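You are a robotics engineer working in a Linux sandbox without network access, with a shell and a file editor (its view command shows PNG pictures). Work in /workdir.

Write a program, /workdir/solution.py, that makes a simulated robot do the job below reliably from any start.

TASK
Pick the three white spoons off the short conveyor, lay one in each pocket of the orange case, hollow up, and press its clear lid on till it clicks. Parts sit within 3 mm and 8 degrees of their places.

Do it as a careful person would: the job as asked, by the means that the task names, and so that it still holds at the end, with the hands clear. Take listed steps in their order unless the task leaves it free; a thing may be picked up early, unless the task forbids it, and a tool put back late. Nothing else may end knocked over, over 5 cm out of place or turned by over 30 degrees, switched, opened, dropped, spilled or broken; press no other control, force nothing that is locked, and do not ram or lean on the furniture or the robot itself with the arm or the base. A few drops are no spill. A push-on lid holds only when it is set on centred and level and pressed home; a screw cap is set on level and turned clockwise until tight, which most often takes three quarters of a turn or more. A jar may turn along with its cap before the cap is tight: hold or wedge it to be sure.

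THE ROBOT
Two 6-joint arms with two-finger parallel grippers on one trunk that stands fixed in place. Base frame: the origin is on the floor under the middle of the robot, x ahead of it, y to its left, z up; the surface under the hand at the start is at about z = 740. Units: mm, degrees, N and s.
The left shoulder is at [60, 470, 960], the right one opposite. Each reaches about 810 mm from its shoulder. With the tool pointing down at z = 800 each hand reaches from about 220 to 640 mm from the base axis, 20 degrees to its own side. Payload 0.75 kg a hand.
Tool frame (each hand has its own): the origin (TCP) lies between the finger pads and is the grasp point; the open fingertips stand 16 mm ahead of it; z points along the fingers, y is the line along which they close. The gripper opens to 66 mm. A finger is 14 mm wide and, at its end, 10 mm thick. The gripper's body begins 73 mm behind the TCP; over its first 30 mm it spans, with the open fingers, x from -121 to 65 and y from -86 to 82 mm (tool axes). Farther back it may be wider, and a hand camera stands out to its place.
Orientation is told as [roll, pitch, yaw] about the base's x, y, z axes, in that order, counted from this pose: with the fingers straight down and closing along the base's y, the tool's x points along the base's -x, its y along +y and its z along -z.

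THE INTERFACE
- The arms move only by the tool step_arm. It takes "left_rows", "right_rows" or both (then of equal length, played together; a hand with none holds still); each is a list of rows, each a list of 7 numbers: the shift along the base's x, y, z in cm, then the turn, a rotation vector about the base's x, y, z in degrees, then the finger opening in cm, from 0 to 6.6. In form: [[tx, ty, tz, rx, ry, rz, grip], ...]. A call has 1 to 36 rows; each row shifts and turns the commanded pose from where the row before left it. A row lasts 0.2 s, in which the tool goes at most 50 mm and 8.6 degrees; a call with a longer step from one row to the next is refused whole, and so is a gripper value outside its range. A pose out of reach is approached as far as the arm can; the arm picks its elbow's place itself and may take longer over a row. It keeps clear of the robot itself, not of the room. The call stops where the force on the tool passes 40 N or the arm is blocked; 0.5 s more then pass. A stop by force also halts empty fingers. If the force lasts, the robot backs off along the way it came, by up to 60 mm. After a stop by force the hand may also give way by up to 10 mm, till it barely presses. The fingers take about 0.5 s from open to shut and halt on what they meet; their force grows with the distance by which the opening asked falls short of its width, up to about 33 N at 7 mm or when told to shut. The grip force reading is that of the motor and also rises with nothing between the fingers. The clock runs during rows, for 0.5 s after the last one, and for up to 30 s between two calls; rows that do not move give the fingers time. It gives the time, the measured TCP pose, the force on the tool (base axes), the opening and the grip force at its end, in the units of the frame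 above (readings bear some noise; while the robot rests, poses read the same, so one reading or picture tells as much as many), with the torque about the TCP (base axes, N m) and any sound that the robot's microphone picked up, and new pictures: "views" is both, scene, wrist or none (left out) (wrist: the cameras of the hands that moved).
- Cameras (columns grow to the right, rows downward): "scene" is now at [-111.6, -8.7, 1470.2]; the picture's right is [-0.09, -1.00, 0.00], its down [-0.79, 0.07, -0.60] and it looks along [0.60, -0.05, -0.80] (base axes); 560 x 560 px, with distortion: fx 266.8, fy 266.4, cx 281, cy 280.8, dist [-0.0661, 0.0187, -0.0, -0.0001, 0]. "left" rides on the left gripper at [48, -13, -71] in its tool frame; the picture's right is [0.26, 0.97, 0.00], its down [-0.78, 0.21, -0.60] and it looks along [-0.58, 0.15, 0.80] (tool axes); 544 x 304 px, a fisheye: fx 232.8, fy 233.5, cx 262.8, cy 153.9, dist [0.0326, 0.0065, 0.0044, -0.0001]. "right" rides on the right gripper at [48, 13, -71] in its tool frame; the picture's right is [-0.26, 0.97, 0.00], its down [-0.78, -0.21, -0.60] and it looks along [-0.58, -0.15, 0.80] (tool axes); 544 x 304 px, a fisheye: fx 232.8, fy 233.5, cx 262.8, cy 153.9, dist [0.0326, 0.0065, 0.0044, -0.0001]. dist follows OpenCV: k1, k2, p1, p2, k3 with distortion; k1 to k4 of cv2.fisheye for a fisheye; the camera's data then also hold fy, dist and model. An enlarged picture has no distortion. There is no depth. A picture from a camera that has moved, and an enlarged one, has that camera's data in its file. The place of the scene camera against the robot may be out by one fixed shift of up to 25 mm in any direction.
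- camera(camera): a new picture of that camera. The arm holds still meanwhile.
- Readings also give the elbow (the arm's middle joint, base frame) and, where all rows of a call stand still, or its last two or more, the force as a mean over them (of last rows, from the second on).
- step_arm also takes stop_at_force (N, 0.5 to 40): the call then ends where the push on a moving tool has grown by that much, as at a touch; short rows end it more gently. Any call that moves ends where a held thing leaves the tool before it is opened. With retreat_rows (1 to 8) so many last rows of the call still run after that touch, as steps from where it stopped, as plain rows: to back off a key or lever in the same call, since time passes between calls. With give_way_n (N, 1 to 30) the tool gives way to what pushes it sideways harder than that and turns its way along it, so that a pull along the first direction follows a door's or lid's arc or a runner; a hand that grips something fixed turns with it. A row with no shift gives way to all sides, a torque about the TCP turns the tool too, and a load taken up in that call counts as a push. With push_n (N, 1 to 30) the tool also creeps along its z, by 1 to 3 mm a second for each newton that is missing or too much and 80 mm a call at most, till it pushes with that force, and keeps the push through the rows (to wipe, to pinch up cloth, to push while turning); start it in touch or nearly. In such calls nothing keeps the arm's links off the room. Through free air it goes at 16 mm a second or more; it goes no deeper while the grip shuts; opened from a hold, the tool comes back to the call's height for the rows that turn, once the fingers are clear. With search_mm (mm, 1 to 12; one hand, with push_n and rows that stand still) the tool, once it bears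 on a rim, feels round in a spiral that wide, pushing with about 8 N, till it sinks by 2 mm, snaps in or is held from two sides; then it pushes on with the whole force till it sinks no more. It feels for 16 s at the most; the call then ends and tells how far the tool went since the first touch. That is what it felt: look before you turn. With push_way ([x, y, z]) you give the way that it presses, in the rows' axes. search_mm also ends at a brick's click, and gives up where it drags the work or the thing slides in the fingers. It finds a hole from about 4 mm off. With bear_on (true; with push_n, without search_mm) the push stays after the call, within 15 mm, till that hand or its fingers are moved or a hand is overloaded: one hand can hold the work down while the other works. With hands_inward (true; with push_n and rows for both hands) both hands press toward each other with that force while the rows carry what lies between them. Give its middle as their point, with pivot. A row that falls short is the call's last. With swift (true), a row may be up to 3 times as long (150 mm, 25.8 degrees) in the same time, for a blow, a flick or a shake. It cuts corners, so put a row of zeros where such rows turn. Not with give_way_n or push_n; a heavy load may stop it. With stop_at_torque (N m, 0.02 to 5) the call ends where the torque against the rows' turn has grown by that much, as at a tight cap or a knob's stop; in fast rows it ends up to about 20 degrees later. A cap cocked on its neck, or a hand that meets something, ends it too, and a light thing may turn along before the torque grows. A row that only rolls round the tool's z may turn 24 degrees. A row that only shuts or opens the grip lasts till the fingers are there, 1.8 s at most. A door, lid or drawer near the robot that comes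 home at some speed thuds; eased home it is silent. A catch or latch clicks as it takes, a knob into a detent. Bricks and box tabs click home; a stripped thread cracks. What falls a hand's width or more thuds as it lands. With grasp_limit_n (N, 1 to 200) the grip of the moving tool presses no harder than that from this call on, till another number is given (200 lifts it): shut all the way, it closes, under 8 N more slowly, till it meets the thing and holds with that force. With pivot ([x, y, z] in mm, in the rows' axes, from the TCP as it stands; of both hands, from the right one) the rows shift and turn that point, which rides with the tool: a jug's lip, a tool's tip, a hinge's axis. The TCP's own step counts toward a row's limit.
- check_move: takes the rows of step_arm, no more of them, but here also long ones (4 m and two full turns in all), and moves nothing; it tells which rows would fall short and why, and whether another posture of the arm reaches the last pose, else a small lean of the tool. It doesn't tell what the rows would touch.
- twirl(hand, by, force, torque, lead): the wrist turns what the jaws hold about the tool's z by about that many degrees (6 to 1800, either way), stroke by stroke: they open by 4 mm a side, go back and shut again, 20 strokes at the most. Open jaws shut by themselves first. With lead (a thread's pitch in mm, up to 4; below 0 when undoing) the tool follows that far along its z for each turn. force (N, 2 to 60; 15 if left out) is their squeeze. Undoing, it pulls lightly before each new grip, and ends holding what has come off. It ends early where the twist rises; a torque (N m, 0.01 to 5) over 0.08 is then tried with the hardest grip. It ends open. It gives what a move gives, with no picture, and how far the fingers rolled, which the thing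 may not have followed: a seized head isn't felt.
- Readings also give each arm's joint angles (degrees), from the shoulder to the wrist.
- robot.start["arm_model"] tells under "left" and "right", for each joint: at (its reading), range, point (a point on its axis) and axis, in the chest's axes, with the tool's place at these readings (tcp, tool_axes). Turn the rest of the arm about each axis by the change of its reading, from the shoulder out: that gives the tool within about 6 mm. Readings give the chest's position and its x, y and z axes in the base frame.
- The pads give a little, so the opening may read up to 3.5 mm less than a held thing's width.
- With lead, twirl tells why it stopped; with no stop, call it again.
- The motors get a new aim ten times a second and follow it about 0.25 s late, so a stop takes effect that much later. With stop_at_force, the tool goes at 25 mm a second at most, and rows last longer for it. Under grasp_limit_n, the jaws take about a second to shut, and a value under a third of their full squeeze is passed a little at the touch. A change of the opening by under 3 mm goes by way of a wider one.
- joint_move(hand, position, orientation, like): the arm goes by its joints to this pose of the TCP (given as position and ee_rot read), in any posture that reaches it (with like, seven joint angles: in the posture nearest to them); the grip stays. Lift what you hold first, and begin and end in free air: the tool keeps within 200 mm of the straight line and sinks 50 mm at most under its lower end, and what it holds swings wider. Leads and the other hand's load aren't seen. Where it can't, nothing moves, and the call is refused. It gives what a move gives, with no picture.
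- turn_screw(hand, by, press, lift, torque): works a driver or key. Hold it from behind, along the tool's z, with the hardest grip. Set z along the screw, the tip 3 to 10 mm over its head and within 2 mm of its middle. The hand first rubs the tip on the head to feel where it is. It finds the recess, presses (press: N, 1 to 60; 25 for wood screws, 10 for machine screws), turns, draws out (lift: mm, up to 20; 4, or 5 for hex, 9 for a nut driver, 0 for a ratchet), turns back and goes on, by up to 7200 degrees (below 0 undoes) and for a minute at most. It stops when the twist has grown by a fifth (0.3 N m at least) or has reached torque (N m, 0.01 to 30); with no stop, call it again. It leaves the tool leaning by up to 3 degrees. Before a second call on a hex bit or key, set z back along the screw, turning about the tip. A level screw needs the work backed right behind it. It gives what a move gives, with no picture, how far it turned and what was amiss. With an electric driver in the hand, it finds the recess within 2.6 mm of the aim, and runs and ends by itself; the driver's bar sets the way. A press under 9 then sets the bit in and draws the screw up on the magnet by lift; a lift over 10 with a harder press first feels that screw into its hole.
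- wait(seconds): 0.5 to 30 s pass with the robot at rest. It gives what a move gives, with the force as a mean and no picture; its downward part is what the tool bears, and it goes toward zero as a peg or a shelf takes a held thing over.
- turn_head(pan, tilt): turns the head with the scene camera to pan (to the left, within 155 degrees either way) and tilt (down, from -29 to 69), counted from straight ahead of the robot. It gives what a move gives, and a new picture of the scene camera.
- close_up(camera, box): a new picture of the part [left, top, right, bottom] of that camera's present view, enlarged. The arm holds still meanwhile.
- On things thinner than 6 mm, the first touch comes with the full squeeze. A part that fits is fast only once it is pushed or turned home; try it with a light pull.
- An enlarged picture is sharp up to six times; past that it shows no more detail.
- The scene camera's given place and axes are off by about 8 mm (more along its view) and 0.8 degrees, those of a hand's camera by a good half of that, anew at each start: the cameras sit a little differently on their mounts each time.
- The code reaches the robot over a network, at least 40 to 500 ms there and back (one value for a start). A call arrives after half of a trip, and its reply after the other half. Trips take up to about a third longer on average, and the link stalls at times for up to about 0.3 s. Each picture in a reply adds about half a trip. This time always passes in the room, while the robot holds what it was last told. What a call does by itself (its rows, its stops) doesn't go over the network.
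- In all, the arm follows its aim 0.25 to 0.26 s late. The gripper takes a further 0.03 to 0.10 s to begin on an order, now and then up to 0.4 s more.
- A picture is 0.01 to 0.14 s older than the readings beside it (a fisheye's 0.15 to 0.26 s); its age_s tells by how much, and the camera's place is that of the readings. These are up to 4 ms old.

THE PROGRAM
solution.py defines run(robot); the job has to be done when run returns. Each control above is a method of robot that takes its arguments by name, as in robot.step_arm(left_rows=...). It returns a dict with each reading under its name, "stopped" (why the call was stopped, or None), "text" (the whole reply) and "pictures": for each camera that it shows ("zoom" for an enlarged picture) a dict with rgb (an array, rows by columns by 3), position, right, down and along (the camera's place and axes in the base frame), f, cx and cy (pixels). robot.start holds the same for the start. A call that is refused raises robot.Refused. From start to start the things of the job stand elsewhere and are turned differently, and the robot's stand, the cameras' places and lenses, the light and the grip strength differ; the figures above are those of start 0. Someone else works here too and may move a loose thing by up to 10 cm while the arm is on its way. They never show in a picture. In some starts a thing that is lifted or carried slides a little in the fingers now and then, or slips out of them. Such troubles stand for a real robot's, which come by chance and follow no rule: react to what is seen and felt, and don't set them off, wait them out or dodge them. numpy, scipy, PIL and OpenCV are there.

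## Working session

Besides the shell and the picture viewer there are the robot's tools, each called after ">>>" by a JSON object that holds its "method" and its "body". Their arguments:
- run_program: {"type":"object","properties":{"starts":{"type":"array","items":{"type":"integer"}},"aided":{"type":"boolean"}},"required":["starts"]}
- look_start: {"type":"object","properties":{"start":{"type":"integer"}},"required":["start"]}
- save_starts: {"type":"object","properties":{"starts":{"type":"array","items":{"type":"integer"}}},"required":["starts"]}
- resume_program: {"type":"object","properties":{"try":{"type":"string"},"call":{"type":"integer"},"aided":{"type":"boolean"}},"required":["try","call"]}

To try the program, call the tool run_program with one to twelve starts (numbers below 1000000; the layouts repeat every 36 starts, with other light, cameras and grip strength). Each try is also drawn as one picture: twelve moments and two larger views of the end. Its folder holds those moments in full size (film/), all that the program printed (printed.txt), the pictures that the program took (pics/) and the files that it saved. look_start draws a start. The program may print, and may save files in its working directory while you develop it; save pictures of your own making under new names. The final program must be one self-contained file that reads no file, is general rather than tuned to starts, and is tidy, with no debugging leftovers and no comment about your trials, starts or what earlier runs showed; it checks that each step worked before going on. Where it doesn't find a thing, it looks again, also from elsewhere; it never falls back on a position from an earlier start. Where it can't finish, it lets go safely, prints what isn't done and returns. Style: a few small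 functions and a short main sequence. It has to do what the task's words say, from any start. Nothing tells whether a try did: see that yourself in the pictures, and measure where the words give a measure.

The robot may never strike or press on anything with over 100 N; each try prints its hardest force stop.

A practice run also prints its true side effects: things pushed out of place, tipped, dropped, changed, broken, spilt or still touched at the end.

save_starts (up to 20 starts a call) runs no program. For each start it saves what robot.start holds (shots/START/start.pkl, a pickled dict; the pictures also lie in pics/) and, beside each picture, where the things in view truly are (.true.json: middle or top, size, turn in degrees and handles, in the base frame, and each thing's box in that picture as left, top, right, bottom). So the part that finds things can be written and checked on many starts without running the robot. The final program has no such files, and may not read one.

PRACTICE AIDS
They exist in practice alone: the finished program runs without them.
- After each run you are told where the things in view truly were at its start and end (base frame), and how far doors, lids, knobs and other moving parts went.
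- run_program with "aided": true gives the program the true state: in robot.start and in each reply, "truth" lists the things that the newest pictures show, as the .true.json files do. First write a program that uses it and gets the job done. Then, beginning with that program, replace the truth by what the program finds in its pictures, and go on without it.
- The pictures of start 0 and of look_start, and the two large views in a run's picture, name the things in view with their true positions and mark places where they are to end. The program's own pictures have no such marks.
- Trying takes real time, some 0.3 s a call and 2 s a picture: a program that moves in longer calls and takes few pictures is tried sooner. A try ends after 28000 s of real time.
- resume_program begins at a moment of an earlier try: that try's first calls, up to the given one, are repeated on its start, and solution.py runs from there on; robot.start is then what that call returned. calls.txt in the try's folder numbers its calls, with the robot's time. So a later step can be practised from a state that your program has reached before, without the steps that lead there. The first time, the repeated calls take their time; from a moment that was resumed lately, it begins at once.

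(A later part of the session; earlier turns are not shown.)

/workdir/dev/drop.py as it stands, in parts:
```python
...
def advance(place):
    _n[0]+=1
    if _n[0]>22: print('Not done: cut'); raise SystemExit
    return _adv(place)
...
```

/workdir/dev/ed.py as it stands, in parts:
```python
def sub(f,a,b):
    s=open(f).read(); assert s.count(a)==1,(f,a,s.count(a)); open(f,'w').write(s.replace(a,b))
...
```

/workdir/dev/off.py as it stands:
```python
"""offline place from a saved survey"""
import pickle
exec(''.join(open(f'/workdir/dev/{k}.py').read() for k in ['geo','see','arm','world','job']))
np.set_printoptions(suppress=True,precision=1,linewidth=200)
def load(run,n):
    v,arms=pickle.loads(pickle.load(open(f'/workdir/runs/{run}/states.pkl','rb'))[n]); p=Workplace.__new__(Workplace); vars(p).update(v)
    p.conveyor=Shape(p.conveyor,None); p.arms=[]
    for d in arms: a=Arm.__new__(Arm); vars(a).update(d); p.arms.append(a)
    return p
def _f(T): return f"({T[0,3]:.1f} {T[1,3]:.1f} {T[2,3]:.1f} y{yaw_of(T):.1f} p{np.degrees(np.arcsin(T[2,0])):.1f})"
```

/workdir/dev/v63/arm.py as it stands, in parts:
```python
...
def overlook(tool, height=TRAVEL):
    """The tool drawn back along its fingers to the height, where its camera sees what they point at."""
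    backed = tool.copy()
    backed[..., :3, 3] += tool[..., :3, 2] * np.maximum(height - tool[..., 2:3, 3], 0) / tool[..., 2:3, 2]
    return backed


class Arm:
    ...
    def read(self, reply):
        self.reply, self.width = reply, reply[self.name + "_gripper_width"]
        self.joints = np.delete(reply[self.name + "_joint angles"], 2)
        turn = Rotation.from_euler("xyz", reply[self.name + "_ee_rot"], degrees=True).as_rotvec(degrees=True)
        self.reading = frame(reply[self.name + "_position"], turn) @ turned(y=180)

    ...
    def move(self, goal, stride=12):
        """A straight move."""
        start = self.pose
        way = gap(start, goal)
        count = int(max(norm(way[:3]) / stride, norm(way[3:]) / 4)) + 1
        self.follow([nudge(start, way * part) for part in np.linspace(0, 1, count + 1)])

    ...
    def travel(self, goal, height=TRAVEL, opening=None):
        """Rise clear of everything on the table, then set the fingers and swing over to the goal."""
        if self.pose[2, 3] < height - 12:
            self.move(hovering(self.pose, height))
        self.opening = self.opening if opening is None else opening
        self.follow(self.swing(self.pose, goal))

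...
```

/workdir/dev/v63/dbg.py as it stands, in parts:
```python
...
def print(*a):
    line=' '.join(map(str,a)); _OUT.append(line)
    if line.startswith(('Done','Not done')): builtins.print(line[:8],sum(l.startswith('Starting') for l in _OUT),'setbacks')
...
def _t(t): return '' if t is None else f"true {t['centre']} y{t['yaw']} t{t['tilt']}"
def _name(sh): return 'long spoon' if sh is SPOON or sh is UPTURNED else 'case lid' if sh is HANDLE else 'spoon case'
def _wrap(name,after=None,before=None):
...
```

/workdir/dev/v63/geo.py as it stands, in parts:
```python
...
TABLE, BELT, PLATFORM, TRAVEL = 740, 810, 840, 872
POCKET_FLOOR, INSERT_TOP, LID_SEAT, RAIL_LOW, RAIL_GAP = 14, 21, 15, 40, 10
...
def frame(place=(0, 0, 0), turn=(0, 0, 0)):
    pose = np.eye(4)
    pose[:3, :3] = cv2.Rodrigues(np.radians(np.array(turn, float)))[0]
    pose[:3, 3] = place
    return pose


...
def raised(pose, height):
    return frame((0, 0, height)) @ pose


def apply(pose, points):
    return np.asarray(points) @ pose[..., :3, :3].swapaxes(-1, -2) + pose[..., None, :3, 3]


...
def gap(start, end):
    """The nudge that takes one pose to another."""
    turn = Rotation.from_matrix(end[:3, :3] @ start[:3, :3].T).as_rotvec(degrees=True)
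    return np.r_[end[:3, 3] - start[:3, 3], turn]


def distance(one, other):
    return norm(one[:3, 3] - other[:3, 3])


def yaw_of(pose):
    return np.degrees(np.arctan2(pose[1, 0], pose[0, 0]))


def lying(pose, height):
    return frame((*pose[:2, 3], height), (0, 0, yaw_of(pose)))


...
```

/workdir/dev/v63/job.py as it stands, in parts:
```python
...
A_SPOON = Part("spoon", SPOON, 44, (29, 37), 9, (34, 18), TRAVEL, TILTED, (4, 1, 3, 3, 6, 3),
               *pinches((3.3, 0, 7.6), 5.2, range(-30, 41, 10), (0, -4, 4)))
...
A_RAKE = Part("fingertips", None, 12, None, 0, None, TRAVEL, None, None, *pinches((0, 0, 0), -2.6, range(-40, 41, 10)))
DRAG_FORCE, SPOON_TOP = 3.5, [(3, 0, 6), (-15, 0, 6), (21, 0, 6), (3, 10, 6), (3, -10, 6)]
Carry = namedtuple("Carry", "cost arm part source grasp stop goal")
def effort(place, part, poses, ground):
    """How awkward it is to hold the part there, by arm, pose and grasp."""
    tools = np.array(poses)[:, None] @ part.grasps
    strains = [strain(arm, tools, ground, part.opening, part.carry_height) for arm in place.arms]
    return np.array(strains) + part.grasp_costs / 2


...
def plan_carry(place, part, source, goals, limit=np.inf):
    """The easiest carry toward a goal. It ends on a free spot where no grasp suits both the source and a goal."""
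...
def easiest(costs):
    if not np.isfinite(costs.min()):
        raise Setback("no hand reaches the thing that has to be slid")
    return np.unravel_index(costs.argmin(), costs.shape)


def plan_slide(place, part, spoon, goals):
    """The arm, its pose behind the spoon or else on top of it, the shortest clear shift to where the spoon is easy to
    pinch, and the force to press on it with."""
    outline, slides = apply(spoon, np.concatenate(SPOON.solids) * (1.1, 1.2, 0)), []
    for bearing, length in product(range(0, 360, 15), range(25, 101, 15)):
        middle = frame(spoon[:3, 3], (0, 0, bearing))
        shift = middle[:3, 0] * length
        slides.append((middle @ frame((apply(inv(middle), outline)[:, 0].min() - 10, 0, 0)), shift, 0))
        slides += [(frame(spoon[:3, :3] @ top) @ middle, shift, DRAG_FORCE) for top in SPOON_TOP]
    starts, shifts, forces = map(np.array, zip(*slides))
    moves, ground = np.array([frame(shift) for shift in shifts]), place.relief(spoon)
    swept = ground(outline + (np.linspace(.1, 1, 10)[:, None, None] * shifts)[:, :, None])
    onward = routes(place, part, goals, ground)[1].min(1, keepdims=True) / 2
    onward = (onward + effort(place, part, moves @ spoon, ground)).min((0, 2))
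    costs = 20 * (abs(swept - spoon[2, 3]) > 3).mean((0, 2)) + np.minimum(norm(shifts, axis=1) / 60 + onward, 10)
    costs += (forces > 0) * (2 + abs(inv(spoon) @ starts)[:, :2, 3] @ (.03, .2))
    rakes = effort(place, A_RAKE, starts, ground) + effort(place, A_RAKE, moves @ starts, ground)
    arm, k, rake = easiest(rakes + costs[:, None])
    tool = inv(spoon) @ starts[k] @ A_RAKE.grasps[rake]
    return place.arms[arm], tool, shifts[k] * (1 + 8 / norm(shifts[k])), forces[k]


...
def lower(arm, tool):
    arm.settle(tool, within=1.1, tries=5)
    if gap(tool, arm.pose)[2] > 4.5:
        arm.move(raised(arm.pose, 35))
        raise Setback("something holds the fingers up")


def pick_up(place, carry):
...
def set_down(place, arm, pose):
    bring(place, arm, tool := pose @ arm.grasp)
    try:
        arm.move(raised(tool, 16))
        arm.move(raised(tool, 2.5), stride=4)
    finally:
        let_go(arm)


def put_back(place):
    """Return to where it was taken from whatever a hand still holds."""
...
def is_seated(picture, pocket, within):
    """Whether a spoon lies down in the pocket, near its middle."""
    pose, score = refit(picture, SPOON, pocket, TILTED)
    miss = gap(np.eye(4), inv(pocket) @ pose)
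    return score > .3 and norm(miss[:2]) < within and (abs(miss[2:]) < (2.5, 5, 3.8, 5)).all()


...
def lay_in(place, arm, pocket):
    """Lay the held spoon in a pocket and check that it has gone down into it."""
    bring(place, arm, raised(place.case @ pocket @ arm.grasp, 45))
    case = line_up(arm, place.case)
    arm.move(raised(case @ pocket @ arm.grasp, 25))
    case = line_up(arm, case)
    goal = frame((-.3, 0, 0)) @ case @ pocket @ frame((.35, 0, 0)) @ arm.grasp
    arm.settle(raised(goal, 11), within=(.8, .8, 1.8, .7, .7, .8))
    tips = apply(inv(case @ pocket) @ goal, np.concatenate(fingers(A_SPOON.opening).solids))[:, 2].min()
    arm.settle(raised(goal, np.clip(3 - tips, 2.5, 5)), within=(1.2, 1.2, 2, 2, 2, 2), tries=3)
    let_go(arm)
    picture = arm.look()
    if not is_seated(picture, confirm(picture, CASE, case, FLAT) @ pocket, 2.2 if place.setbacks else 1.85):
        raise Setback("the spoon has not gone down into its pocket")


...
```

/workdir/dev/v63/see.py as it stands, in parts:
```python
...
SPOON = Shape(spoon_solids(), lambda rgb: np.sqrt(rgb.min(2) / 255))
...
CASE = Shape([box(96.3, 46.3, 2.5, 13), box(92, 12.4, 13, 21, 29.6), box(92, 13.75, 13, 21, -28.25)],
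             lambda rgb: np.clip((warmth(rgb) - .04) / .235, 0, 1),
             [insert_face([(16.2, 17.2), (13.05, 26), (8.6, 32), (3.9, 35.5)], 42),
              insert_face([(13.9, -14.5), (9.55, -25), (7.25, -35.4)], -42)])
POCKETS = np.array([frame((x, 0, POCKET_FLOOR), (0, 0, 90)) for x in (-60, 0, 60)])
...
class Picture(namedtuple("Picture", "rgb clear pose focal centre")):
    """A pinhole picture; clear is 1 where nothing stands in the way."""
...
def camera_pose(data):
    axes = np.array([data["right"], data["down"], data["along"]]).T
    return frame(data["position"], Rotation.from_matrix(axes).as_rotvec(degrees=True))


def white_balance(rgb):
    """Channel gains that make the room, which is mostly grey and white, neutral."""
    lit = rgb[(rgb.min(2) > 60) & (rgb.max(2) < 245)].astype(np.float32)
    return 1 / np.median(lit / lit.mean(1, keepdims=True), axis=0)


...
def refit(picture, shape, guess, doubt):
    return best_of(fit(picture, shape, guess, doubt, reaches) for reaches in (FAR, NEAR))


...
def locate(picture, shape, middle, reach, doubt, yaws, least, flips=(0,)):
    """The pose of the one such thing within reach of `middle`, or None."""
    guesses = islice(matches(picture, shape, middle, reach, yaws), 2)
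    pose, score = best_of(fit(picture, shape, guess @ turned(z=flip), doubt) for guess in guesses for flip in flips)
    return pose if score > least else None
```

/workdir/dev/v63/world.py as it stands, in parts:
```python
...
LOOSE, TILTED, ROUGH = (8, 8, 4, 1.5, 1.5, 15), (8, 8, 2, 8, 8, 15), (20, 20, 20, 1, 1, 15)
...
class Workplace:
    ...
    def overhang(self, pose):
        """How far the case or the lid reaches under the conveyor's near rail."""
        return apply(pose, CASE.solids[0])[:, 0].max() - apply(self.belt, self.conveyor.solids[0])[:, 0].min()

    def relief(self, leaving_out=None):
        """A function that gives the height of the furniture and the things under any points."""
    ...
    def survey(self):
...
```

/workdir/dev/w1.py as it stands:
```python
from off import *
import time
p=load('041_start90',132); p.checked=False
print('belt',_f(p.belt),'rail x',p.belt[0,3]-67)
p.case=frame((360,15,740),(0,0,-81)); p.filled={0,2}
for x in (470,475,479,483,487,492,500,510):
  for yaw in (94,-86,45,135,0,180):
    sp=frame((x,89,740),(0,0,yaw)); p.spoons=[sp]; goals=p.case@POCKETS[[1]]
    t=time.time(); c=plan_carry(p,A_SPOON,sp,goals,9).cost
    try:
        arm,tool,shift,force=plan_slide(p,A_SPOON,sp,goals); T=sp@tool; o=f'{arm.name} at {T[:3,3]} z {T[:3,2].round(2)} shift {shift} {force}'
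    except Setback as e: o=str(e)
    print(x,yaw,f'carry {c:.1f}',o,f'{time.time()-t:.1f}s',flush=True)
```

View /tmp/m162.png

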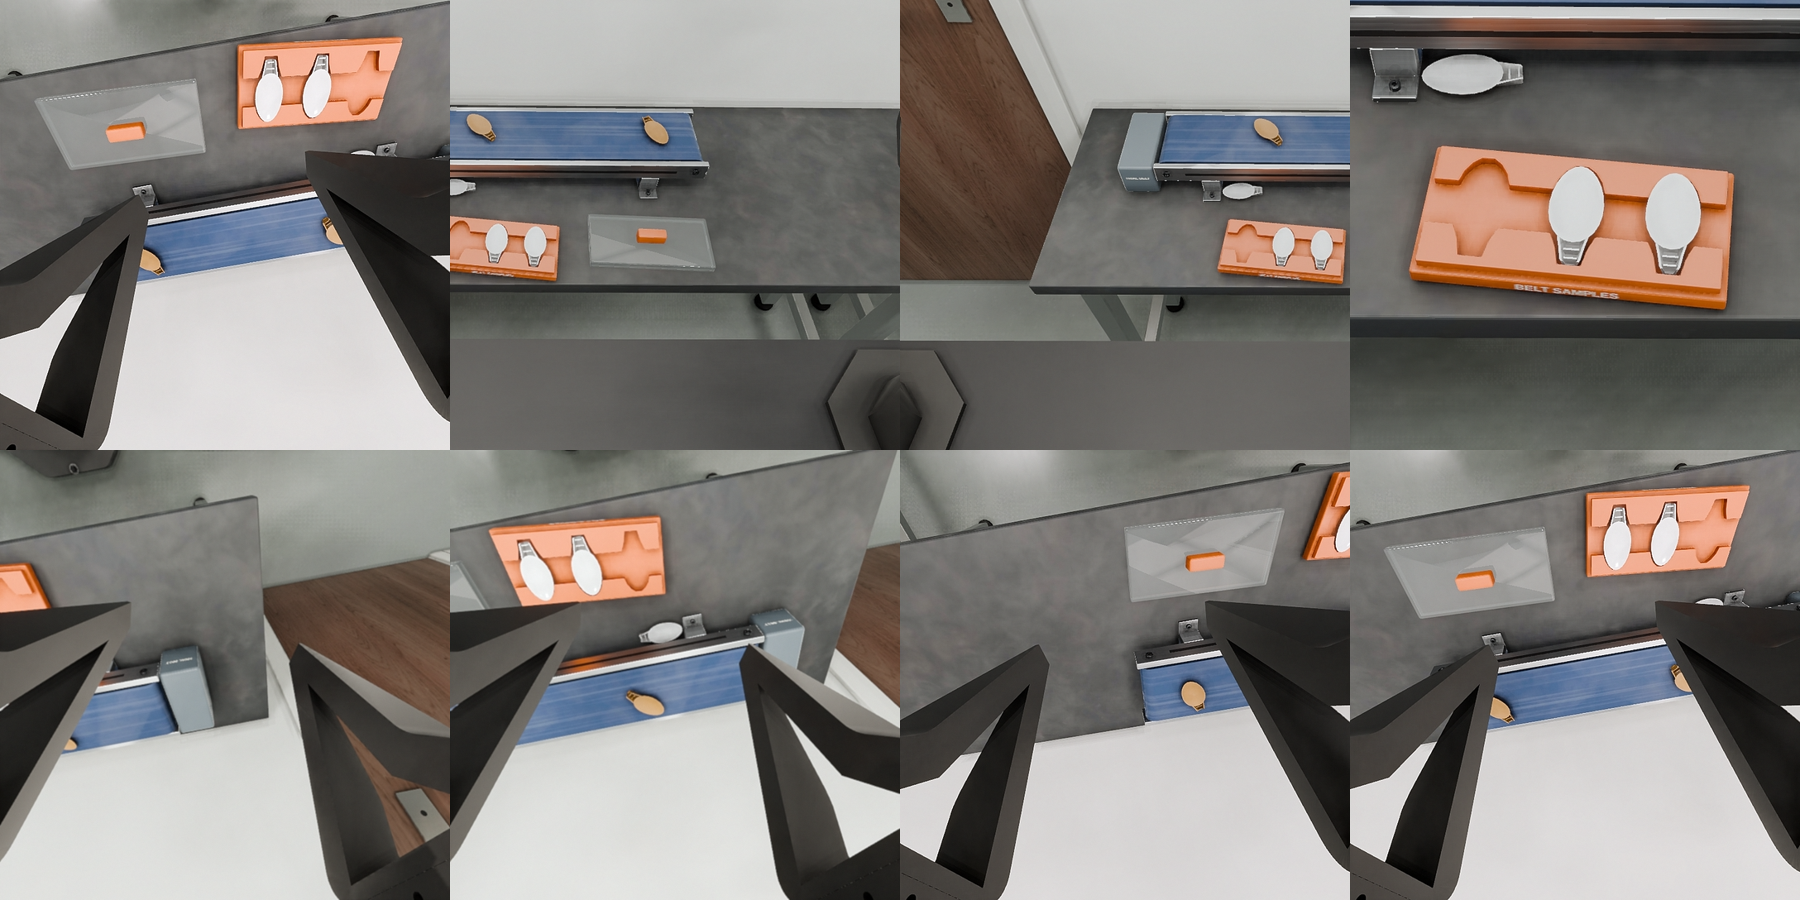

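```bash
cd /workdir/dev; export OMP_NUM_THREADS=1; sed -i 's/^from off import \*/exec(open("off.py").read())/' w1.py; python3 w1.py
```

```text
belt (541.9 -45.0 740.0 y0.0 p0.0) rail x 474.9411020947473
470 94 carry inf left at [457.4  91.3 765.6] z [ 0.2 -0.  -1. ] shift [-48.   0.   0.] 3.5 2.6s
470 -86 carry inf left at [456.   85.3 766. ] z [ 0.3 -0.  -0.9] shift [-48.   0.   0.] 3.5 3.0s
470 45 carry inf left at [456.9  78.4 765.6] z [ 0.2 -0.  -1. ] shift [-48.   0.   0.] 3.5 3.1s
470 135 carry inf left at [452.7 103.8 765.6] z [ 0.2 -0.  -1. ] shift [-48.   0.   0.] 3.5 2.2s
470 0 carry inf left at [451.3  91.1 766. ] z [ 0.3 -0.2 -0.9] shift [-80.5  46.5   0. ] 3.5 2.1s
470 180 carry inf left at [446.5  89.  765.6] z [ 0.2 -0.  -1. ] shift [-48.   0.   0.] 3.5 2.4s
475 94 carry inf left at [460.6  91.3 766. ] z [ 0.3 -0.  -0.9] shift [-63.   0.   0.] 3.5 2.3s
475 -86 carry inf left at [461.   85.3 766. ] z [ 0.3 -0.  -0.9] shift [-63.   0.   0.] 3.5 2.0s
475 45 carry inf left at [460.1  78.4 766. ] z [ 0.3 -0.  -0.9] shift [-63.   0.   0.] 3.5 2.9s
475 135 carry inf left at [455.9 103.8 766. ] z [ 0.3 -0.  -0.9] shift [-48.   0.   0.] 3.5 2.5s
475 0 carry inf left at [457.5  89.  765.6] z [ 0.2 -0.  -1. ] shift [-63.   0.   0.] 3.5 3.1s
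475 180 carry inf left at [451.5  89.  765.6] z [ 0.2 -0.  -1. ] shift [-48.   0.   0.] 3.5 2.7s
479 94 carry inf no hand reaches the thing that has to be slid 3.1s
479 -86 carry inf no hand reaches the thing that has to be slid 2.7s
479 45 carry inf left at [430.4  76.  760. ] z [ 0.3  0.1 -0.9] shift [31.9  8.5  0. ] 0.0 2.7s
479 135 carry inf left at [459.9 103.8 766. ] z [ 0.3 -0.  -0.9] shift [-48.   0.   0.] 3.5 2.6s
479 0 carry inf left at [459.7  89.  766. ] z [ 0.3 -0.  -0.9] shift [-63.   0.   0.] 3.5 3.0s
479 180 carry inf left at [452.7  90.4 766. ] z [ 0.5 -0.1 -0.9] shift [-60.9  16.3   0. ] 3.5 3.2s
483 94 carry inf no hand reaches the thing that has to be slid 3.1s
483 -86 carry inf no hand reaches the thing that has to be slid 3.0s
483 45 carry inf no hand reaches the thing that has to be slid 2.8s
483 135 carry inf no hand reaches the thing that has to be slid 3.0s
483 0 carry inf left at [432.5 102.5 760. ] z [ 0.3 -0.1 -0.9] shift [31.9 -8.5  0. ] 0.0 2.9s
483 180 carry inf left at [457.9  90.1 766. ] z [ 0.3 -0.1 -0.9] shift [-60.9  16.3   0. ] 3.5 3.0s
487 94 carry inf no hand reaches the thing that has to be slid 2.8s
487 -86 carry inf no hand reaches the thing that has to be slid 2.3s
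487 45 carry inf no hand reaches the thing that has to be slid 3.1s
487 135 carry inf no hand reaches the thing that has to be slid 2.8s
487 0 carry inf left at [435.3  89.  760. ] z [ 0.3 -0.  -0.9] shift [33.  0.  0.] 0.0 2.4s
487 180 carry inf left at [461.7  89.  766. ] z [ 0.3 -0.  -0.9] shift [-63.   0.   0.] 3.5 2.9s
492 94 carry inf no hand reaches the thing that has to be slid 2.6s
492 -86 carry inf no hand reaches the thing that has to be slid 2.5s
492 45 carry inf no hand reaches the thing that has to be slid 2.3s
492 135 carry inf no hand reaches the thing that has to be slid 2.7s
492 0 carry inf no hand reaches the thing that has to be slid 3.0s
492 180 carry inf no hand reaches the thing that has to be slid 2.9s
500 94 carry inf no hand reaches the thing that has to be slid 2.4s
500 -86 carry inf no hand reaches the thing that has to be slid 2.5s
500 45 carry inf no hand reaches the thing that has to be slid 2.1s
500 135 carry inf no hand reaches the thing that has to be slid 1.9s
500 0 carry inf no hand reaches the thing that has to be slid 2.8s
500 180 carry inf no hand reaches the thing that has to be slid 2.6s
510 94 carry inf no hand reaches the thing that has to be slid 1.9s
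510 -86 carry inf no hand reaches the thing that has to be slid 2.4s
510 45 carry inf no hand reaches the thing that has to be slid 2.6s
510 135 carry inf no hand reaches the thing that has to be slid 2.0s
510 0 carry inf no hand reaches the thing that has to be slid 2.9s
510 180 carry inf no hand reaches the thing that has to be slid 1.9s
```

```bash
cd /workdir; for d in runs/0[2-6]*; do [ -f $d/dbg.txt ] || continue; n=$(grep -c hooked $d/dbg.txt); if [ $n -gt 1 ]; then echo $d; grep -E "hooked|pressed" $d/dbg.txt | cut -c1-200; fi; done | tail -60; echo; grep -h -B4 -A1 hooked runs/056_start{50,61,88}/dbg.txt | cut -c1-200
```

```text
runs/026_start42
    hooked 156 [-1. -1.] [-2.6  2.7  3.9 -0.4 -0.1  0.4] [3.4, -2.0, 4.7] true [342.0, 208.0, 750.0] y103.0 t0 lid [-1.  2. 25.] 0.0 t2
    pressed 165 False [[5.0, -0.1, 35.2], [5.2, -3.1, 38.8]] [4.1, -2.3, -0.9] true [338.0, 209.0, 750.0] y103.0 t0 lid [-1.  4. 25.] 0.0 t2
    hooked 177 [1. 1.] [ 9.3 -7.9  6.5 -0.9 -0.9  0.2] [-8.6, 6.8, 21.6] true [349.0, 199.0, 750.0] y103.0 t0 lid [-3.  3. 28.] 0.0 t1
    hooked 223 [-1. -1.] [-5.7  4.4  1.5 -0.1 -0.  -0.2] [5.9, -5.3, -2.4] true [339.0, 202.0, 750.0] y101.0 t0 lid [-1.  0. 23.] 0.0 t0
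    pressed 226 True [[3.1, -3.3, 13.7], [4.0, -4.4, 16.9]] [-2.5, 2.8, -3.4] true [336.0, 203.0, 751.0] y101.0 t0 lid [ 0.  0. 20.] 0.0 t0
runs/028_start72
    hooked 188 [-1. -1.] [-10.6   7.6   5.5   0.5  -0.3   0.4] [8.7, 8.2, 5.1] true [383.0, 74.0, 750.0] y107.0 t0 lid [ 0.  0. 22.] 0.0 t0
    hooked 238 [-1. -1.] [-4.3  2.3  1.3  0.3  0.2 -0.5] [10.5, 13.2, -2.3] true [365.0, 72.0, 750.0] y107.0 t0 lid [-1.  0. 22.] 0.0 t0
    pressed 241 True [[-2.2, -7.3, 16.2], [-1.5, -6.7, 18.9]] [3.9, 3.0, 0.4] true [363.0, 71.0, 750.0] y107.0 t0 lid [ 0.  0. 21.] 0.0 t0

    249 held case lid [-0.   0.   0.1 -0.   0.   0. ] 0.91 true [339.0, 135.0, 828.0] y-77.0 t1
    249 spoon case (344.8 129.3 738.3 y-76.7 r-0.1 p-0.0) d [0.1 0.6 0.5 0.1] 0.75 true [343.0, 131.0, 750.0] y-77.0 t0
      settle 250 1 [-0.3 -0.4 -0.4  0.1 -0.3  0. ] [-5.1, 5.2, 1.5]
      settle 252 2 [-0.2  0.8 -0.3  0.2  0.2  0.2] [-3.7, 3.3, 2.5]
    hooked 255 [1. 1.] [-5.1  3.9  1.3  0.1 -0.1  0.1] [5.6, -5.4, -3.3] true [338.0, 134.0, 750.0] y-77.0 t0 lid [ 0.  1. 22.] 0.0 t0
  # 257 646.6  snap
--
    179 held case lid [-0.1 -0.1  0.2 -0.   0.   0. ] 0.90 true [340.0, 147.0, 826.0] y-92.0 t1
    179 spoon case (348.3 140.8 738.2 y87.9 r-0.2 p-0.0) d [ 0.6  0.   1.3 -0.2] 0.79 true [344.0, 144.0, 750.0] y87.0 t0
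      settle 184 5 [ 0.5  0.5  0.8 -0.1 -0.2  0. ] [5.3, -4.6, -5.0]
      settle 185 1 [-0.1  0.7 -1.  -0.   0.1  0. ] [-1.3, 1.1, 3.1]
    hooked 188 [-1. -1.] [-4.1  5.5  1.  -0.   0.   0.2] [5.7, -5.2, -3.3] true [340.0, 149.0, 750.0] y87.0 t0 lid [ 0.  1. 23.] 0.0 t0
  # 189 426.9  snap
--
    186 held case lid [ 0.  -0.   0.1  0.   0.  -0. ] 0.90 true [351.0, 79.0, 832.0] y89.0 t0
    186 spoon case (353.3 80.6 737.9 y-91.3 r0.1 p0.1) d [ 0.1 -0.3  0.7  0. ] 0.69 true [352.0, 81.0, 750.0] y-91.0 t0
      settle 188 2 [ 0.8  0.4  1.   0.2  0.1 -0. ] [-5.4, -6.5, 1.3]
      settle 190 2 [ 0.3 -0.   0.6  0.   0.1 -0.1] [-5.6, -10.1, 3.4]
    hooked 193 [1. 1.] [-2.   5.9  1.6  0.3 -0.2 -0.1] [6.5, 6.6, -1.9] true [350.0, 87.0, 750.0] y-91.0 t0 lid [ 0.  0. 22.] 0.0 t0
  # 194 549.0  snap
```

```bash
cd /workdir; export OMP_NUM_THREADS=1; cat runs/063_start159/pics/149_zoom.json | head -c 700; echo; ls runs/063_start159/pics/*.png | tail -22 | tr '\n' ' '; tail -45 runs/063_start159/calls.txt | tr '\n' ';'
```

```text
{"position": [392.6, 87.0, 888.2], "right": [0.2986, -0.9515, -0.0747], "down": [-0.7244, -0.2769, 0.6312], "along": [-0.6212, -0.1344, -0.772], "f": 314.7, "cx": 271.4, "cy": 276.4, "age_s": 0.231}
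runs/063_start159/pics/115_zoom.png runs/063_start159/pics/116_zoom.png runs/063_start159/pics/120_zoom.png runs/063_start159/pics/122_zoom.png runs/063_start159/pics/136_zoom.png runs/063_start159/pics/137_zoom.png runs/063_start159/pics/138_zoom.png runs/063_start159/pics/142_zoom.png runs/063_start159/pics/144_zoom.png runs/063_start159/pics/149_zoom.png runs/063_start159/pics/151_zoom.png runs/063_start159/pics/162_zoom.png runs/063_start159/pics/167_zoom.png runs/063_start159/pics/168_zoom.png runs/063_start159/pics/169_zoom.png runs/063_start159/pics/172_zoom.png runs/063_start159/pics/175_zoom.png runs/063_start159/pics/177_zoom.png runs/063_start159/pics/187_zoom.png runs/063_start159/pics/189_zoom.png runs/063_start159/pics/204_zoom.png runs/063_start159/pics/205_zoom.png 130 387.3 s step_arm;131 388.5 s step_arm;132 389.9 s step_arm;133 392.2 s step_arm;134 393.8 s step_arm;135 394.1 s close_up;136 397.0 s step_arm;137 405.0 s step_arm;138 406.9 s step_arm;139 407.2 s close_up;140 407.7 s close_up;141 410.6 s close_up;142 441.4 s step_arm;143 441.6 s close_up;144 447.2 s step_arm;145 455.1 s step_arm;146 455.5 s close_up;147 458.9 s step_arm;148 459.1 s close_up;149 460.9 s step_arm;150 462.1 s step_arm;151 463.4 s step_arm;152 464.9 s step_arm;153 466.9 s step_arm;154 470.9 s step_arm;155 473.5 s step_arm;156 475.1 s step_arm;157 475.4 s close_up;158 478.0 s step_arm;159 478.3 s close_up;160 480.8 s step_arm;161 482.0 s step_arm;162 483.3 s step_arm;163 484.5 s step_arm;164 486.5 s step_arm;165 488.1 s step_arm;166 490.1 s step_arm;167 491.4 s step_arm;168 493.3 s step_arm;169 494.7 s step_arm;170 496.3 s step_arm;171 498.3 s step_arm;172 504.6 s step_arm;173 505.0 s close_up;174 505.5 s close_up;
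```

```bash
cd /workdir/dev; export OMP_NUM_THREADS=1; cat > w2.py <<'E'
"""spoon offsets before the lid (last hand picture that shows three spoons) in unaided runs"""
exec(open("off.py").read())
import json,glob,sys
from PIL import Image
ends={int(l.split()[0]):list(map(float,l.split()[1:])) for f in ('/tmp/r58.txt','/tmp/r63.txt') for l in open(f)}
for d in sys.argv[1:]:
    n=int(d.split('start')[-1]); e=ends[n]; case=frame((e[0],e[1],740),(0,0,e[2])); shown=0
    for f in sorted(glob.glob(d+'/pics/*_zoom.json'))[::-1][2:16]:
        data=json.load(open(f))
        if data['position'][2]>1300: continue
        rgb=np.array(Image.open(f[:-4]+'png').convert('RGB')); rgb=np.float32(rgb*white_balance(rgb))
        p=Picture(rgb,np.ones_like(rgb[...,0]),camera_pose(data),data['f'],np.array([data['cx'],data['cy']]))
        c=locate(p,CASE,case[:3,3],60,(20,20,15,4,4,8),yaw_of(case)+np.arange(-10,11,5),.3)
        if c is None: continue
        o=''
        for P in c@POCKETS:
            s,sc=refit(p,SPOON,P,TILTED); m=gap(np.eye(4),inv(P)@s); o+=f' [along {m[0]:+.1f} side {-m[1]:+.1f} z {m[2]:+.1f} y{m[5]:+.0f} {sc:.2f}]'
        print(n,f[-13:-10],round(distance(p.pose,c)),o,flush=True); shown+=1
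        if shown==3: break
    a=np.radians(e[2]); R=np.array([[np.cos(a),np.sin(a)],[-np.sin(a),np.cos(a)]])
    print('   end',sorted([tuple((R@(np.array(e[3+4*k:5+4*k])-e[:2])).round(1).tolist()) for k in range(3)]),e[2])
E
python3 w2.py ../runs/063_start{159,160,161,157,155} ../runs/058_start{146,147,150}
```

```text
159 189 196  [along +1.4 side -0.6 z +1.1 y+1 0.76] [along -0.9 side -0.8 z +0.2 y+1 0.46] [along +2.0 side +1.5 z +0.0 y-2 0.08]
159 172 214  [along +1.8 side +0.5 z -0.3 y+1 0.56] [along -0.6 side -0.7 z -0.3 y+1 0.70] [along +1.4 side +0.7 z -0.0 y-0 0.51]
159 162 150  [along +1.4 side +0.1 z -0.2 y+1 0.63] [along -1.0 side -0.9 z +0.1 y+1 0.73] [along +1.1 side +1.1 z -0.0 y+0 0.57]
   end [(-59.0, 2.0), (0.0, 0.0), (61.0, 3.0)] -90.0
160 215 193  [along +1.9 side +2.6 z +1.5 y-1 0.73] [along +1.0 side +1.4 z -0.1 y-8 0.35] [along -0.5 side +2.3 z -0.1 y-4 0.05]
160 198 212  [along +0.2 side +1.0 z -0.3 y+0 0.78] [along +0.8 side -0.6 z -0.2 y+0 0.88] [along +0.3 side -0.6 z -0.4 y+0 0.65]
160 190 131  [along +0.6 side +0.8 z -0.0 y+0 0.62] [along +0.6 side -0.1 z +0.6 y+0 0.70] [along +0.4 side -0.3 z +0.3 y+1 0.89]
   end [(-60.0, 1.0), (-1.0, 2.0), (59.0, 1.0)] -91.0
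161 225 241  [along -2.5 side -2.8 z +0.0 y-5 0.08] [along +0.3 side -1.7 z +0.2 y+3 0.57] [along +0.9 side +0.3 z +0.5 y-0 0.76]
161 217 319  [along +0.0 side -0.0 z +0.0 y-0 0.00] [along -7.9 side -2.7 z +0.5 y+2 0.15] [along +3.6 side -10.4 z +0.6 y+12 0.11]
161 188 217  [along +0.3 side -0.3 z -0.2 y+0 0.68] [along -0.1 side -1.4 z +0.1 y+3 0.69] [along +0.7 side -0.1 z -0.1 y-0 0.62]
   end [(-60.0, 1.1), (-1.0, 0.0), (60.1, 0.9)] -88.0
157 192 205  [along +0.7 side +1.0 z +0.4 y-0 0.79] [along +1.0 side +2.2 z +0.0 y+1 0.20] [along +0.6 side +1.6 z -0.0 y+0 0.23]
157 190 266  [along +0.6 side +0.7 z +0.1 y-0 0.87] [along +0.9 side +1.4 z +0.3 y+0 0.80] [along +0.4 side +1.6 z -0.0 y+1 0.10]
157 174 212  [along +0.5 side +1.0 z -0.4 y-0 0.75] [along +0.6 side +1.2 z -0.0 y-0 0.88] [along -0.0 side +0.2 z +0.0 y-1 0.43]
   end [(-58.7, 0.2), (1.2, 0.7), (60.9, 0.3)] -76.0
155 168 186  [along +0.3 side -0.5 z +0.7 y+0 0.79] [along -0.0 side -0.4 z +0.1 y-0 0.32] [along -0.1 side +2.0 z -0.0 y-1 0.20]
155 149 216  [along +0.1 side -0.3 z +0.1 y+0 0.36] [along -0.4 side -0.7 z +0.0 y+0 0.69] [along -0.6 side +0.9 z -0.1 y-0 0.69]
155 139 152  [along +0.2 side -0.8 z +0.1 y+0 0.15] [along -0.1 side -1.2 z +0.1 y-0 0.47] [along -0.3 side +0.9 z +0.3 y-0 0.78]
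   end [(-60.3, 0.3), (-1.0, 0.1), (61.3, -0.4)] -84.0
146 249 197  [along +1.2 side -0.2 z +0.4 y-0 0.73] [along +0.6 side +0.0 z -0.1 y-0 0.24] [along +1.0 side +1.1 z +0.1 y+0 0.25]
146 232 214  [along +1.0 side -0.1 z -0.1 y-1 0.58] [along +0.0 side -0.2 z +0.1 y+1 0.70] [along +0.6 side +0.4 z +0.2 y-0 0.66]
146 224 149  [along +1.4 side -0.5 z +0.2 y-1 0.68] [along +0.5 side -0.2 z +0.4 y+1 0.63] [along +0.8 side +0.5 z +0.7 y+0 0.85]
   end [(-59.2, 2.9), (0.9, 1.1), (61.1, 0.2)] -93.0
147 200 197  [along +0.7 side -1.2 z -0.0 y+0 0.10] [along +1.9 side -1.3 z +0.1 y+1 0.57] [along -0.2 side -1.1 z +1.3 y-0 0.78]
147 162 259  [along -0.7 side +0.5 z +0.0 y+0 0.65] [along +1.3 side -0.2 z +0.1 y+0 0.67] [along -0.6 side -1.3 z -0.1 y+0 0.68]
147 153 156  [along +0.0 side -0.0 z +0.0 y-0 0.00] [along +1.6 side -0.9 z +0.4 y+0 0.62] [along -0.4 side -1.1 z +0.5 y-1 0.68]
   end [(-59.0, -0.1), (-0.1, 2.0), (59.0, 0.1)] -92.0
150 175 219  [along +1.2 side -0.9 z +0.0 y+0 0.43] [along +0.5 side -0.3 z -0.0 y-1 0.75] [along -0.1 side -0.2 z -0.1 y+1 0.71]
150 166 147  [along +1.1 side -1.2 z +0.4 y+0 0.52] [along +1.0 side -0.4 z +0.4 y-1 0.92] [along +0.4 side +0.1 z +0.1 y+1 0.73]
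   end [(-60.9, -1.3), (-0.7, 1.2), (60.1, 2.5)] 103.0
```

```bash
cd /workdir/dev; export OMP_NUM_THREADS=1; cat ed.py; cat > w3.py <<'E'
from ed import *
sub('job','''    """Whether a spoon lies down in the pocket, near its middle."""''','''    """Whether a spoon lies down in the pocket, near its middle; less is allowed toward the tip, where it can slide."""''')
sub('job','norm(miss[:2]) < within','norm(miss[:2] + (.5, 0)) < within')
sub('job',' @ frame((.35, 0, 0)) @ arm.grasp',' @ arm.grasp')
sub('job','''    outline, slides = apply(spoon''','''    def under_rail(points):
        return np.where((ground(points) == BELT) & (points[..., 2] < TABLE + RAIL_LOW - 12), TABLE, ground(points))

    outline, slides = apply(spoon''')
sub('job','''    rakes = effort(place, A_RAKE, starts, ground) + effort''','''    costs[ground((moves @ spoon)[:, :3, 3]) > spoon[2, 3] + RAIL_LOW] = np.inf
    rakes = effort(place, A_RAKE, starts, under_rail) + effort''')
sub('job','(3, 10, 6), (3, -10, 6)]','(3, 10, 6), (3, -10, 6), (3, 14, 7), (3, -14, 7)]')
E
python3 w3.py; diff job.py v63/job.py; sed -i 's/for x in (470,475,479,483,487,492,500,510)/for x in (470,479,483,487,492,500)/' w1.py; python3 w1.py
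```

```text
def sub(f,a,b):
    s=open(f).read(); assert s.count(a)==1,(f,a,s.count(a)); open(f,'w').write(s.replace(a,b))
def between(f,a,b,new):
    s=open(f).read(); i=s.index(a); j=s.index(b,i); open(f,'w').write(s[:i]+new+s[j:])
belt (541.9 -45.0 740.0 y0.0 p0.0) rail x 474.9411020947473
470 94 carry inf left at [457.4  91.3 765.6] z [ 0.2 -0.  -1. ] shift [-48.   0.   0.] 3.5 2.2s
470 -86 carry inf left at [456.   85.3 766. ] z [ 0.3 -0.  -0.9] shift [-48.   0.   0.] 3.5 2.0s
470 45 carry inf left at [456.9  78.4 765.6] z [ 0.2 -0.  -1. ] shift [-48.   0.   0.] 3.5 1.7s
470 135 carry inf left at [452.7 103.8 765.6] z [ 0.2 -0.  -1. ] shift [-48.   0.   0.] 3.5 2.6s
470 0 carry inf left at [451.3  91.1 766. ] z [ 0.3 -0.2 -0.9] shift [-80.5  46.5   0. ] 3.5 2.8s
470 180 carry inf left at [446.5  89.  765.6] z [ 0.2 -0.  -1. ] shift [-48.   0.   0.] 3.5 2.0s
479 94 carry inf no hand reaches the thing that has to be slid 3.3s
479 -86 carry inf no hand reaches the thing that has to be slid 3.2s
479 45 carry inf left at [430.4  76.  760. ] z [ 0.3  0.1 -0.9] shift [31.9  8.5  0. ] 0.0 3.2s
479 135 carry inf left at [459.9 103.8 766. ] z [ 0.3 -0.  -0.9] shift [-48.   0.   0.] 3.5 2.9s
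479 0 carry inf left at [459.7  89.  766. ] z [ 0.3 -0.  -0.9] shift [-63.   0.   0.] 3.5 2.7s
479 180 carry inf left at [452.7  90.4 766. ] z [ 0.5 -0.1 -0.9] shift [-60.9  16.3   0. ] 3.5 2.2s
483 94 carry inf no hand reaches the thing that has to be slid 2.8s
483 -86 carry inf no hand reaches the thing that has to be slid 3.2s
483 45 carry inf no hand reaches the thing that has to be slid 3.1s
483 135 carry inf no hand reaches the thing that has to be slid 3.1s
483 0 carry inf left at [432.5 102.5 760. ] z [ 0.3 -0.1 -0.9] shift [31.9 -8.5  0. ] 0.0 3.1s
483 180 carry inf left at [457.9  90.1 766. ] z [ 0.3 -0.1 -0.9] shift [-60.9  16.3   0. ] 3.5 2.8s
487 94 carry inf no hand reaches the thing that has to be slid 3.1s
487 -86 carry inf no hand reaches the thing that has to be slid 2.8s
487 45 carry inf no hand reaches the thing that has to be slid 2.8s
487 135 carry inf no hand reaches the thing that has to be slid 3.0s
487 0 carry inf left at [435.3  89.  760. ] z [ 0.3 -0.  -0.9] shift [33.  0.  0.] 0.0 2.8s
487 180 carry inf left at [461.7  89.  766. ] z [ 0.3 -0.  -0.9] shift [-63.   0.   0.] 3.5 2.6s
492 94 carry inf no hand reaches the thing that has to be slid 3.0s
492 -86 carry inf no hand reaches the thing that has to be slid 3.3s
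492 45 carry inf no hand reaches the thing that has to be slid 3.2s
492 135 carry inf no hand reaches the thing that has to be slid 3.2s
492 0 carry inf no hand reaches the thing that has to be slid 2.2s
492 180 carry inf no hand reaches the thing that has to be slid 2.9s
500 94 carry inf no hand reaches the thing that has to be slid 2.8s
500 -86 carry inf no hand reaches the thing that has to be slid 3.3s
500 45 carry inf no hand reaches the thing that has to be slid 2.8s
500 135 carry inf no hand reaches the thing that has to be slid 2.9s
500 0 carry inf no hand reaches the thing that has to be slid 2.4s
500 180 carry inf no hand reaches the thing that has to be slid 2.8sTraceback (most recent call last):
  File "/workdir/dev/w3.py", line 2, in <module>
    sub('job','''    """Whether a spoon lies down in the pocket, near its middle."""''','''    """Whether a spoon lies down in the pocket, near its middle; less is allowed toward the tip, where it can slide."""''')
    ~~~^^^^^^^^^^^^^^^^^^^^^^^^^^^^^^^^^^^^^^^^^^^^^^^^^^^^^^^^^^^^^^^^^^^^^^^^^^^^^^^^^^^^^^^^^^^^^^^^^^^^^^^^^^^^^^^^^^^^^^^^^^^^^^^^^^^^^^^^^^^^^^^^^^^^^^^^^^^^^^^^^^^^^^^^^^^^^^^^^^^^^^^^^^^^^^^^^^^^^^^^^^^^^^^
  File "/workdir/dev/ed.py", line 2, in sub
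    s=open(f).read(); assert s.count(a)==1,(f,a,s.count(a)); open(f,'w').write(s.replace(a,b))
      ~~~~^^^
FileNotFoundError: [Errno 2] No such file or directory: 'job'
```

```bash
cd /workdir/dev; export OMP_NUM_THREADS=1; sed -i "s/sub('job',/sub('job.py',/" w3.py; python3 w3.py; diff job.py v63/job.py; python3 w1.py
```

```text
28c28
< DRAG_FORCE, SPOON_TOP = 3.5, [(3, 0, 6), (-15, 0, 6), (21, 0, 6), (3, 10, 6), (3, -10, 6), (3, 14, 7), (3, -14, 7)]
---
> DRAG_FORCE, SPOON_TOP = 3.5, [(3, 0, 6), (-15, 0, 6), (21, 0, 6), (3, 10, 6), (3, -10, 6)]
85,87d84
<     def under_rail(points):
<         return np.where((ground(points) == BELT) & (points[..., 2] < TABLE + RAIL_LOW - 12), TABLE, ground(points))
< 
101,102c98
<     costs[ground((moves @ spoon)[:, :3, 3]) > spoon[2, 3] + RAIL_LOW] = np.inf
<     rakes = effort(place, A_RAKE, starts, under_rail) + effort(place, A_RAKE, moves @ starts, ground)
---
>     rakes = effort(place, A_RAKE, starts, ground) + effort(place, A_RAKE, moves @ starts, ground)
201c197
<     """Whether a spoon lies down in the pocket, near its middle; less is allowed toward the tip, where it can slide."""
---
>     """Whether a spoon lies down in the pocket, near its middle."""
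204c200
<     return score > .3 and norm(miss[:2] + (.5, 0)) < within and (abs(miss[2:]) < (2.5, 5, 3.8, 5)).all()
---
>     return score > .3 and norm(miss[:2]) < within and (abs(miss[2:]) < (2.5, 5, 3.8, 5)).all()
224c220
<     goal = frame((-.3, 0, 0)) @ case @ pocket @ arm.grasp
---
>     goal = frame((-.3, 0, 0)) @ case @ pocket @ frame((.35, 0, 0)) @ arm.grasp
belt (541.9 -45.0 740.0 y0.0 p0.0) rail x 474.9411020947473
470 94 carry inf left at [464.3 109.9 766. ] z [ 0.3 -0.  -0.9] shift [-48.   0.   0.] 3.5 3.1s
470 -86 carry inf left at [464.7 104.  766. ] z [ 0.3 -0.  -0.9] shift [-48.   0.   0.] 3.5 3.5s
470 45 carry inf left at [456.9  78.4 765.6] z [ 0.2 -0.  -1. ] shift [-48.   0.   0.] 3.5 3.6s
470 135 carry inf left at [463.6  91.1 766. ] z [ 0.3 -0.  -0.9] shift [-48.   0.   0.] 3.5 2.5s
470 0 carry inf left at [451.3  91.1 766. ] z [ 0.3 -0.2 -0.9] shift [-80.5  46.5   0. ] 3.5 2.4s
470 180 carry inf left at [462.7  89.  766. ] z [ 0.3 -0.  -0.9] shift [-48.   0.   0.] 3.5 2.5s
479 94 carry inf left at [464.6  91.3 766. ] z [ 0.3 -0.  -0.9] shift [-63.   0.   0.] 3.5 2.9s
479 -86 carry inf left at [465.   85.3 766. ] z [ 0.3 -0.  -0.9] shift [-63.   0.   0.] 3.5 3.2s
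479 45 carry inf left at [464.1  78.4 766. ] z [ 0.3 -0.  -0.9] shift [-63.   0.   0.] 3.5 3.3s
479 135 carry inf left at [458.9 105.3 766. ] z [ 0.5 -0.1 -0.9] shift [-60.9  16.3   0. ] 3.5 2.7s
479 0 carry inf left at [459.7  89.  766. ] z [ 0.3 -0.  -0.9] shift [-63.   0.   0.] 3.5 3.0s
479 180 carry inf left at [452.7  90.4 766. ] z [ 0.5 -0.1 -0.9] shift [-60.9  16.3   0. ] 3.5 2.4s
483 94 carry inf left at [462.9  92.6 766.4] z [ 0.6 -0.2 -0.8] shift [-60.9  16.3   0. ] 3.5 2.4s
483 -86 carry inf left at [463.3  86.6 766.4] z [ 0.6 -0.2 -0.8] shift [-60.9  16.3   0. ] 3.5 2.8s
483 45 carry inf left at [467.   78.4 766. ] z [ 0.5 -0.  -0.9] shift [-63.   0.   0.] 3.5 2.5s
483 135 carry inf left at [463.9 103.8 766. ] z [ 0.3 -0.  -0.9] shift [-63.   0.   0.] 3.5 2.8s
483 0 carry inf left at [463.7  89.  766. ] z [ 0.3 -0.  -0.9] shift [-63.   0.   0.] 3.5 3.5s
483 180 carry inf left at [457.9  90.1 766. ] z [ 0.3 -0.1 -0.9] shift [-60.9  16.3   0. ] 3.5 3.4s
487 94 carry inf left at [466.7  91.  766.4] z [ 0.6 -0.  -0.8] shift [-63.   0.   0.] 3.5 2.2s
487 -86 carry inf left at [467.1  85.  766.4] z [ 0.6 -0.  -0.8] shift [-63.   0.   0.] 3.5 3.0s
487 45 carry inf no hand reaches the thing that has to be slid 3.2s
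487 135 carry inf left at [466.7 103.8 766. ] z [ 0.5 -0.  -0.9] shift [-63.   0.   0.] 3.5 3.4s
487 0 carry inf left at [466.6  89.  766. ] z [ 0.5 -0.  -0.9] shift [-78.   0.   0.] 3.5 3.2s
487 180 carry inf left at [461.7  89.  766. ] z [ 0.3 -0.  -0.9] shift [-63.   0.   0.] 3.5 3.4s
492 94 carry inf no hand reaches the thing that has to be slid 3.1s
492 -86 carry inf no hand reaches the thing that has to be slid 3.5s
492 45 carry inf no hand reaches the thing that has to be slid 3.7s
492 135 carry inf no hand reaches the thing that has to be slid 2.9s
492 0 carry inf no hand reaches the thing that has to be slid 3.0s
492 180 carry inf left at [465.6  89.  766. ] z [ 0.5 -0.  -0.9] shift [-63.   0.   0.] 3.5 2.9s
500 94 carry inf no hand reaches the thing that has to be slid 3.3s
500 -86 carry inf no hand reaches the thing that has to be slid 3.4s
500 45 carry inf no hand reaches the thing that has to be slid 3.4s
500 135 carry inf no hand reaches the thing that has to be slid 2.6s
500 0 carry inf no hand reaches the thing that has to be slid 2.9s
500 180 carry inf no hand reaches the thing that has to be slid 3.2s
```

```bash
cd /workdir/dev; export OMP_NUM_THREADS=1; python3 - <<'E'
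from ed import *
sub('job.py','''    rakes = effort(place, A_RAKE, starts, under_rail) + effort(place, A_RAKE, moves @ starts, ground)
    arm, k, rake = easiest(rakes + costs[:, None])''','''    rakes = np.minimum(effort(place, A_RAKE, starts, ground), effort(place, A_RAKE, starts, under_rail) + 3)
    arm, k, rake = easiest(rakes + effort(place, A_RAKE, moves @ starts, ground) + costs[:, None])''')
E
cat > rail.py <<'E'

# practice only: push a spoon under the rail to rehearse the recovery
_adv=advance; _n=[0]; _todo=[(90,5),(-60,9)]
def advance(place):
    _n[0]+=1
    if _n[0]>24: print('Not done: cut'); raise SystemExit
    if place.calibrated and _todo and len(place.filled)==2-len(_todo):
        put_back(place); place.survey()
        if all(s[2,3]>800 for s in place.spoons) and place.overhang(place.case)<=-RAIL_GAP and len(place.filled)==2-len(_todo):
            yaw,d=_todo[0]; rail=place.belt[0,3]-67; g=place.relief()
            spots=np.array([frame((rail-52,y,TABLE),(0,0,yaw+f)) for y in range(-210,211,10) for f in (0,180)])
            ok=[(g(np.array([(x,s[1,3]+y,0) for x in range(int(rail-85),int(rail-5),6) for y in range(-50,51,6)]))<745).all() for s in spots]
            spots=spots[ok]
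            if len(spots):
                c=min((plan_carry(place,A_SPOON,s,spots) for s in place.spoons),key=lambda c:c.cost+5*(c.goal is None))
                pick_up(place,c); set_down(place,c.arm,c.stop)
                if c.goal is None: return False
                _todo.pop(0); place.survey(); s=min(place.spoons,key=lambda s:s[2,3]); s=lying(s,TABLE)
                back=apply(s,np.concatenate(SPOON.solids)); q=back[back[:,0].argmin()]
                start=frame((q[0]-12,s[1,3],TABLE)); shift=np.array([rail+d-s[0,3]+9,0,0])
                e=effort(place,A_RAKE,[start],place.relief(s))[:,0]; e=e+np.where(A_RAKE.grasps[:,0,2]>.45,0,20)
                a,k=np.unravel_index(e.argmin(),e.shape); arm=place.arms[a]; tool=start@A_RAKE.grasps[k]
                arm.travel(overlook(tool),opening=12); arm.move(raised(tool,15)); lower(arm,tool)
                arm.move(frame(shift)@tool,3); arm.move(frame(shift-(30,0,-10))@tool,5)
                print('    REHEARSED push',len(LOG)-1,'rail',round(rail),_t(_tp('long spoon',(rail,s[1,3],744)))); return False
        else: return _adv(place)
    if not _todo and len(place.filled)==2: print('Done two'); raise SystemExit
    return _adv(place)
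_run2=run
def run(robot):
    try: _run2(robot)
    except SystemExit: pass
E
bash build.sh rail
```

```text
1249 solution.py
```

>>> {"method": "run_program", "body": {"starts": [162,159], "aided": true}}

```text
start 162: the program ran to its end; ended at 1004 s after 301 calls; force stops 0; side effects: none; picture: runs/064_start162/film.png
truly, at the start (base frame, mm): spoon case middle [401.0, 23.0, 750.0], turned -79.0 degrees; long spoon middle [541.0, 143.0, 814.0], turned 172.0 degrees; long spoon middle [545.0, -42.0, 814.0], turned -72.0 degrees; long spoon middle [556.0, -132.0, 814.0], turned 149.0 degrees; case lid middle [371.0, -226.0, 757.0], turned -92.0 degrees; long scorched spoon middle [555.0, 45.0, 814.0], turned 38.0 degrees; long scorched spoon middle [550.0, -250.0, 814.0], turned -160.0 degrees
truly, at the end (base frame, mm): spoon case middle [391.0, 26.0, 750.0], turned -81.0 degrees; long spoon middle [381.0, 86.0, 758.0], turned 9.0 degrees; long spoon middle [391.0, 25.0, 758.0], turned 9.0 degrees; long spoon middle [401.0, -33.0, 758.0], turned 10.0 degrees; case lid middle [391.0, 26.0, 771.0], turned -81.0 degrees; long scorched spoon middle [550.0, -250.0, 814.0], turned -160.0 degrees; door lever middle [722.0, 611.0, 1021.0], turned to -0.0 degrees (shut 0.0, open 40.0)
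truly, parts that move: door lever turns from 0 (shut) to 40 (open) degrees: -0 at the start, -0 to -0 on the way, -0 at the end
Done: th 2 setbacks

start 159: the program ran to its end; ended at 508 s after 177 calls; force stops 0; side effects: none; picture: runs/064_start159/film.png
truly, at the start (base frame, mm): spoon case middle [335.0, 67.0, 750.0], turned -89.0 degrees; long spoon middle [482.0, 186.0, 814.0], turned -4.0 degrees; long spoon middle [487.0, -23.0, 814.0], turned 164.0 degrees; long spoon middle [508.0, -115.0, 814.0], turned 94.0 degrees; case lid middle [334.0, -166.0, 757.0], turned 90.0 degrees; long scorched spoon middle [505.0, 95.0, 814.0], turned 38.0 degrees; long scorched spoon middle [500.0, -200.0, 814.0], turned -160.0 degrees
truly, at the end (base frame, mm): spoon case middle [333.0, 71.0, 750.0], turned -90.0 degrees; long spoon middle [333.0, 131.0, 758.0], turned 0.0 degrees; long spoon middle [334.0, 70.0, 758.0], turned 0.0 degrees; long spoon middle [334.0, 10.0, 758.0], turned 0.0 degrees; case lid middle [333.0, 71.0, 771.0], turned 90.0 degrees; door lever middle [672.0, 662.0, 1021.0], turned to -0.0 degrees (shut 0.0, open 40.0); long scorched spoon middle [500.0, -200.0, 814.0], turned -160.0 degrees
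truly, parts that move: door lever turns from 0 (shut) to 40 (open) degrees: -0 at the start, -0 to -0 on the way, -0 at the end
Done: th 0 setbacks
```

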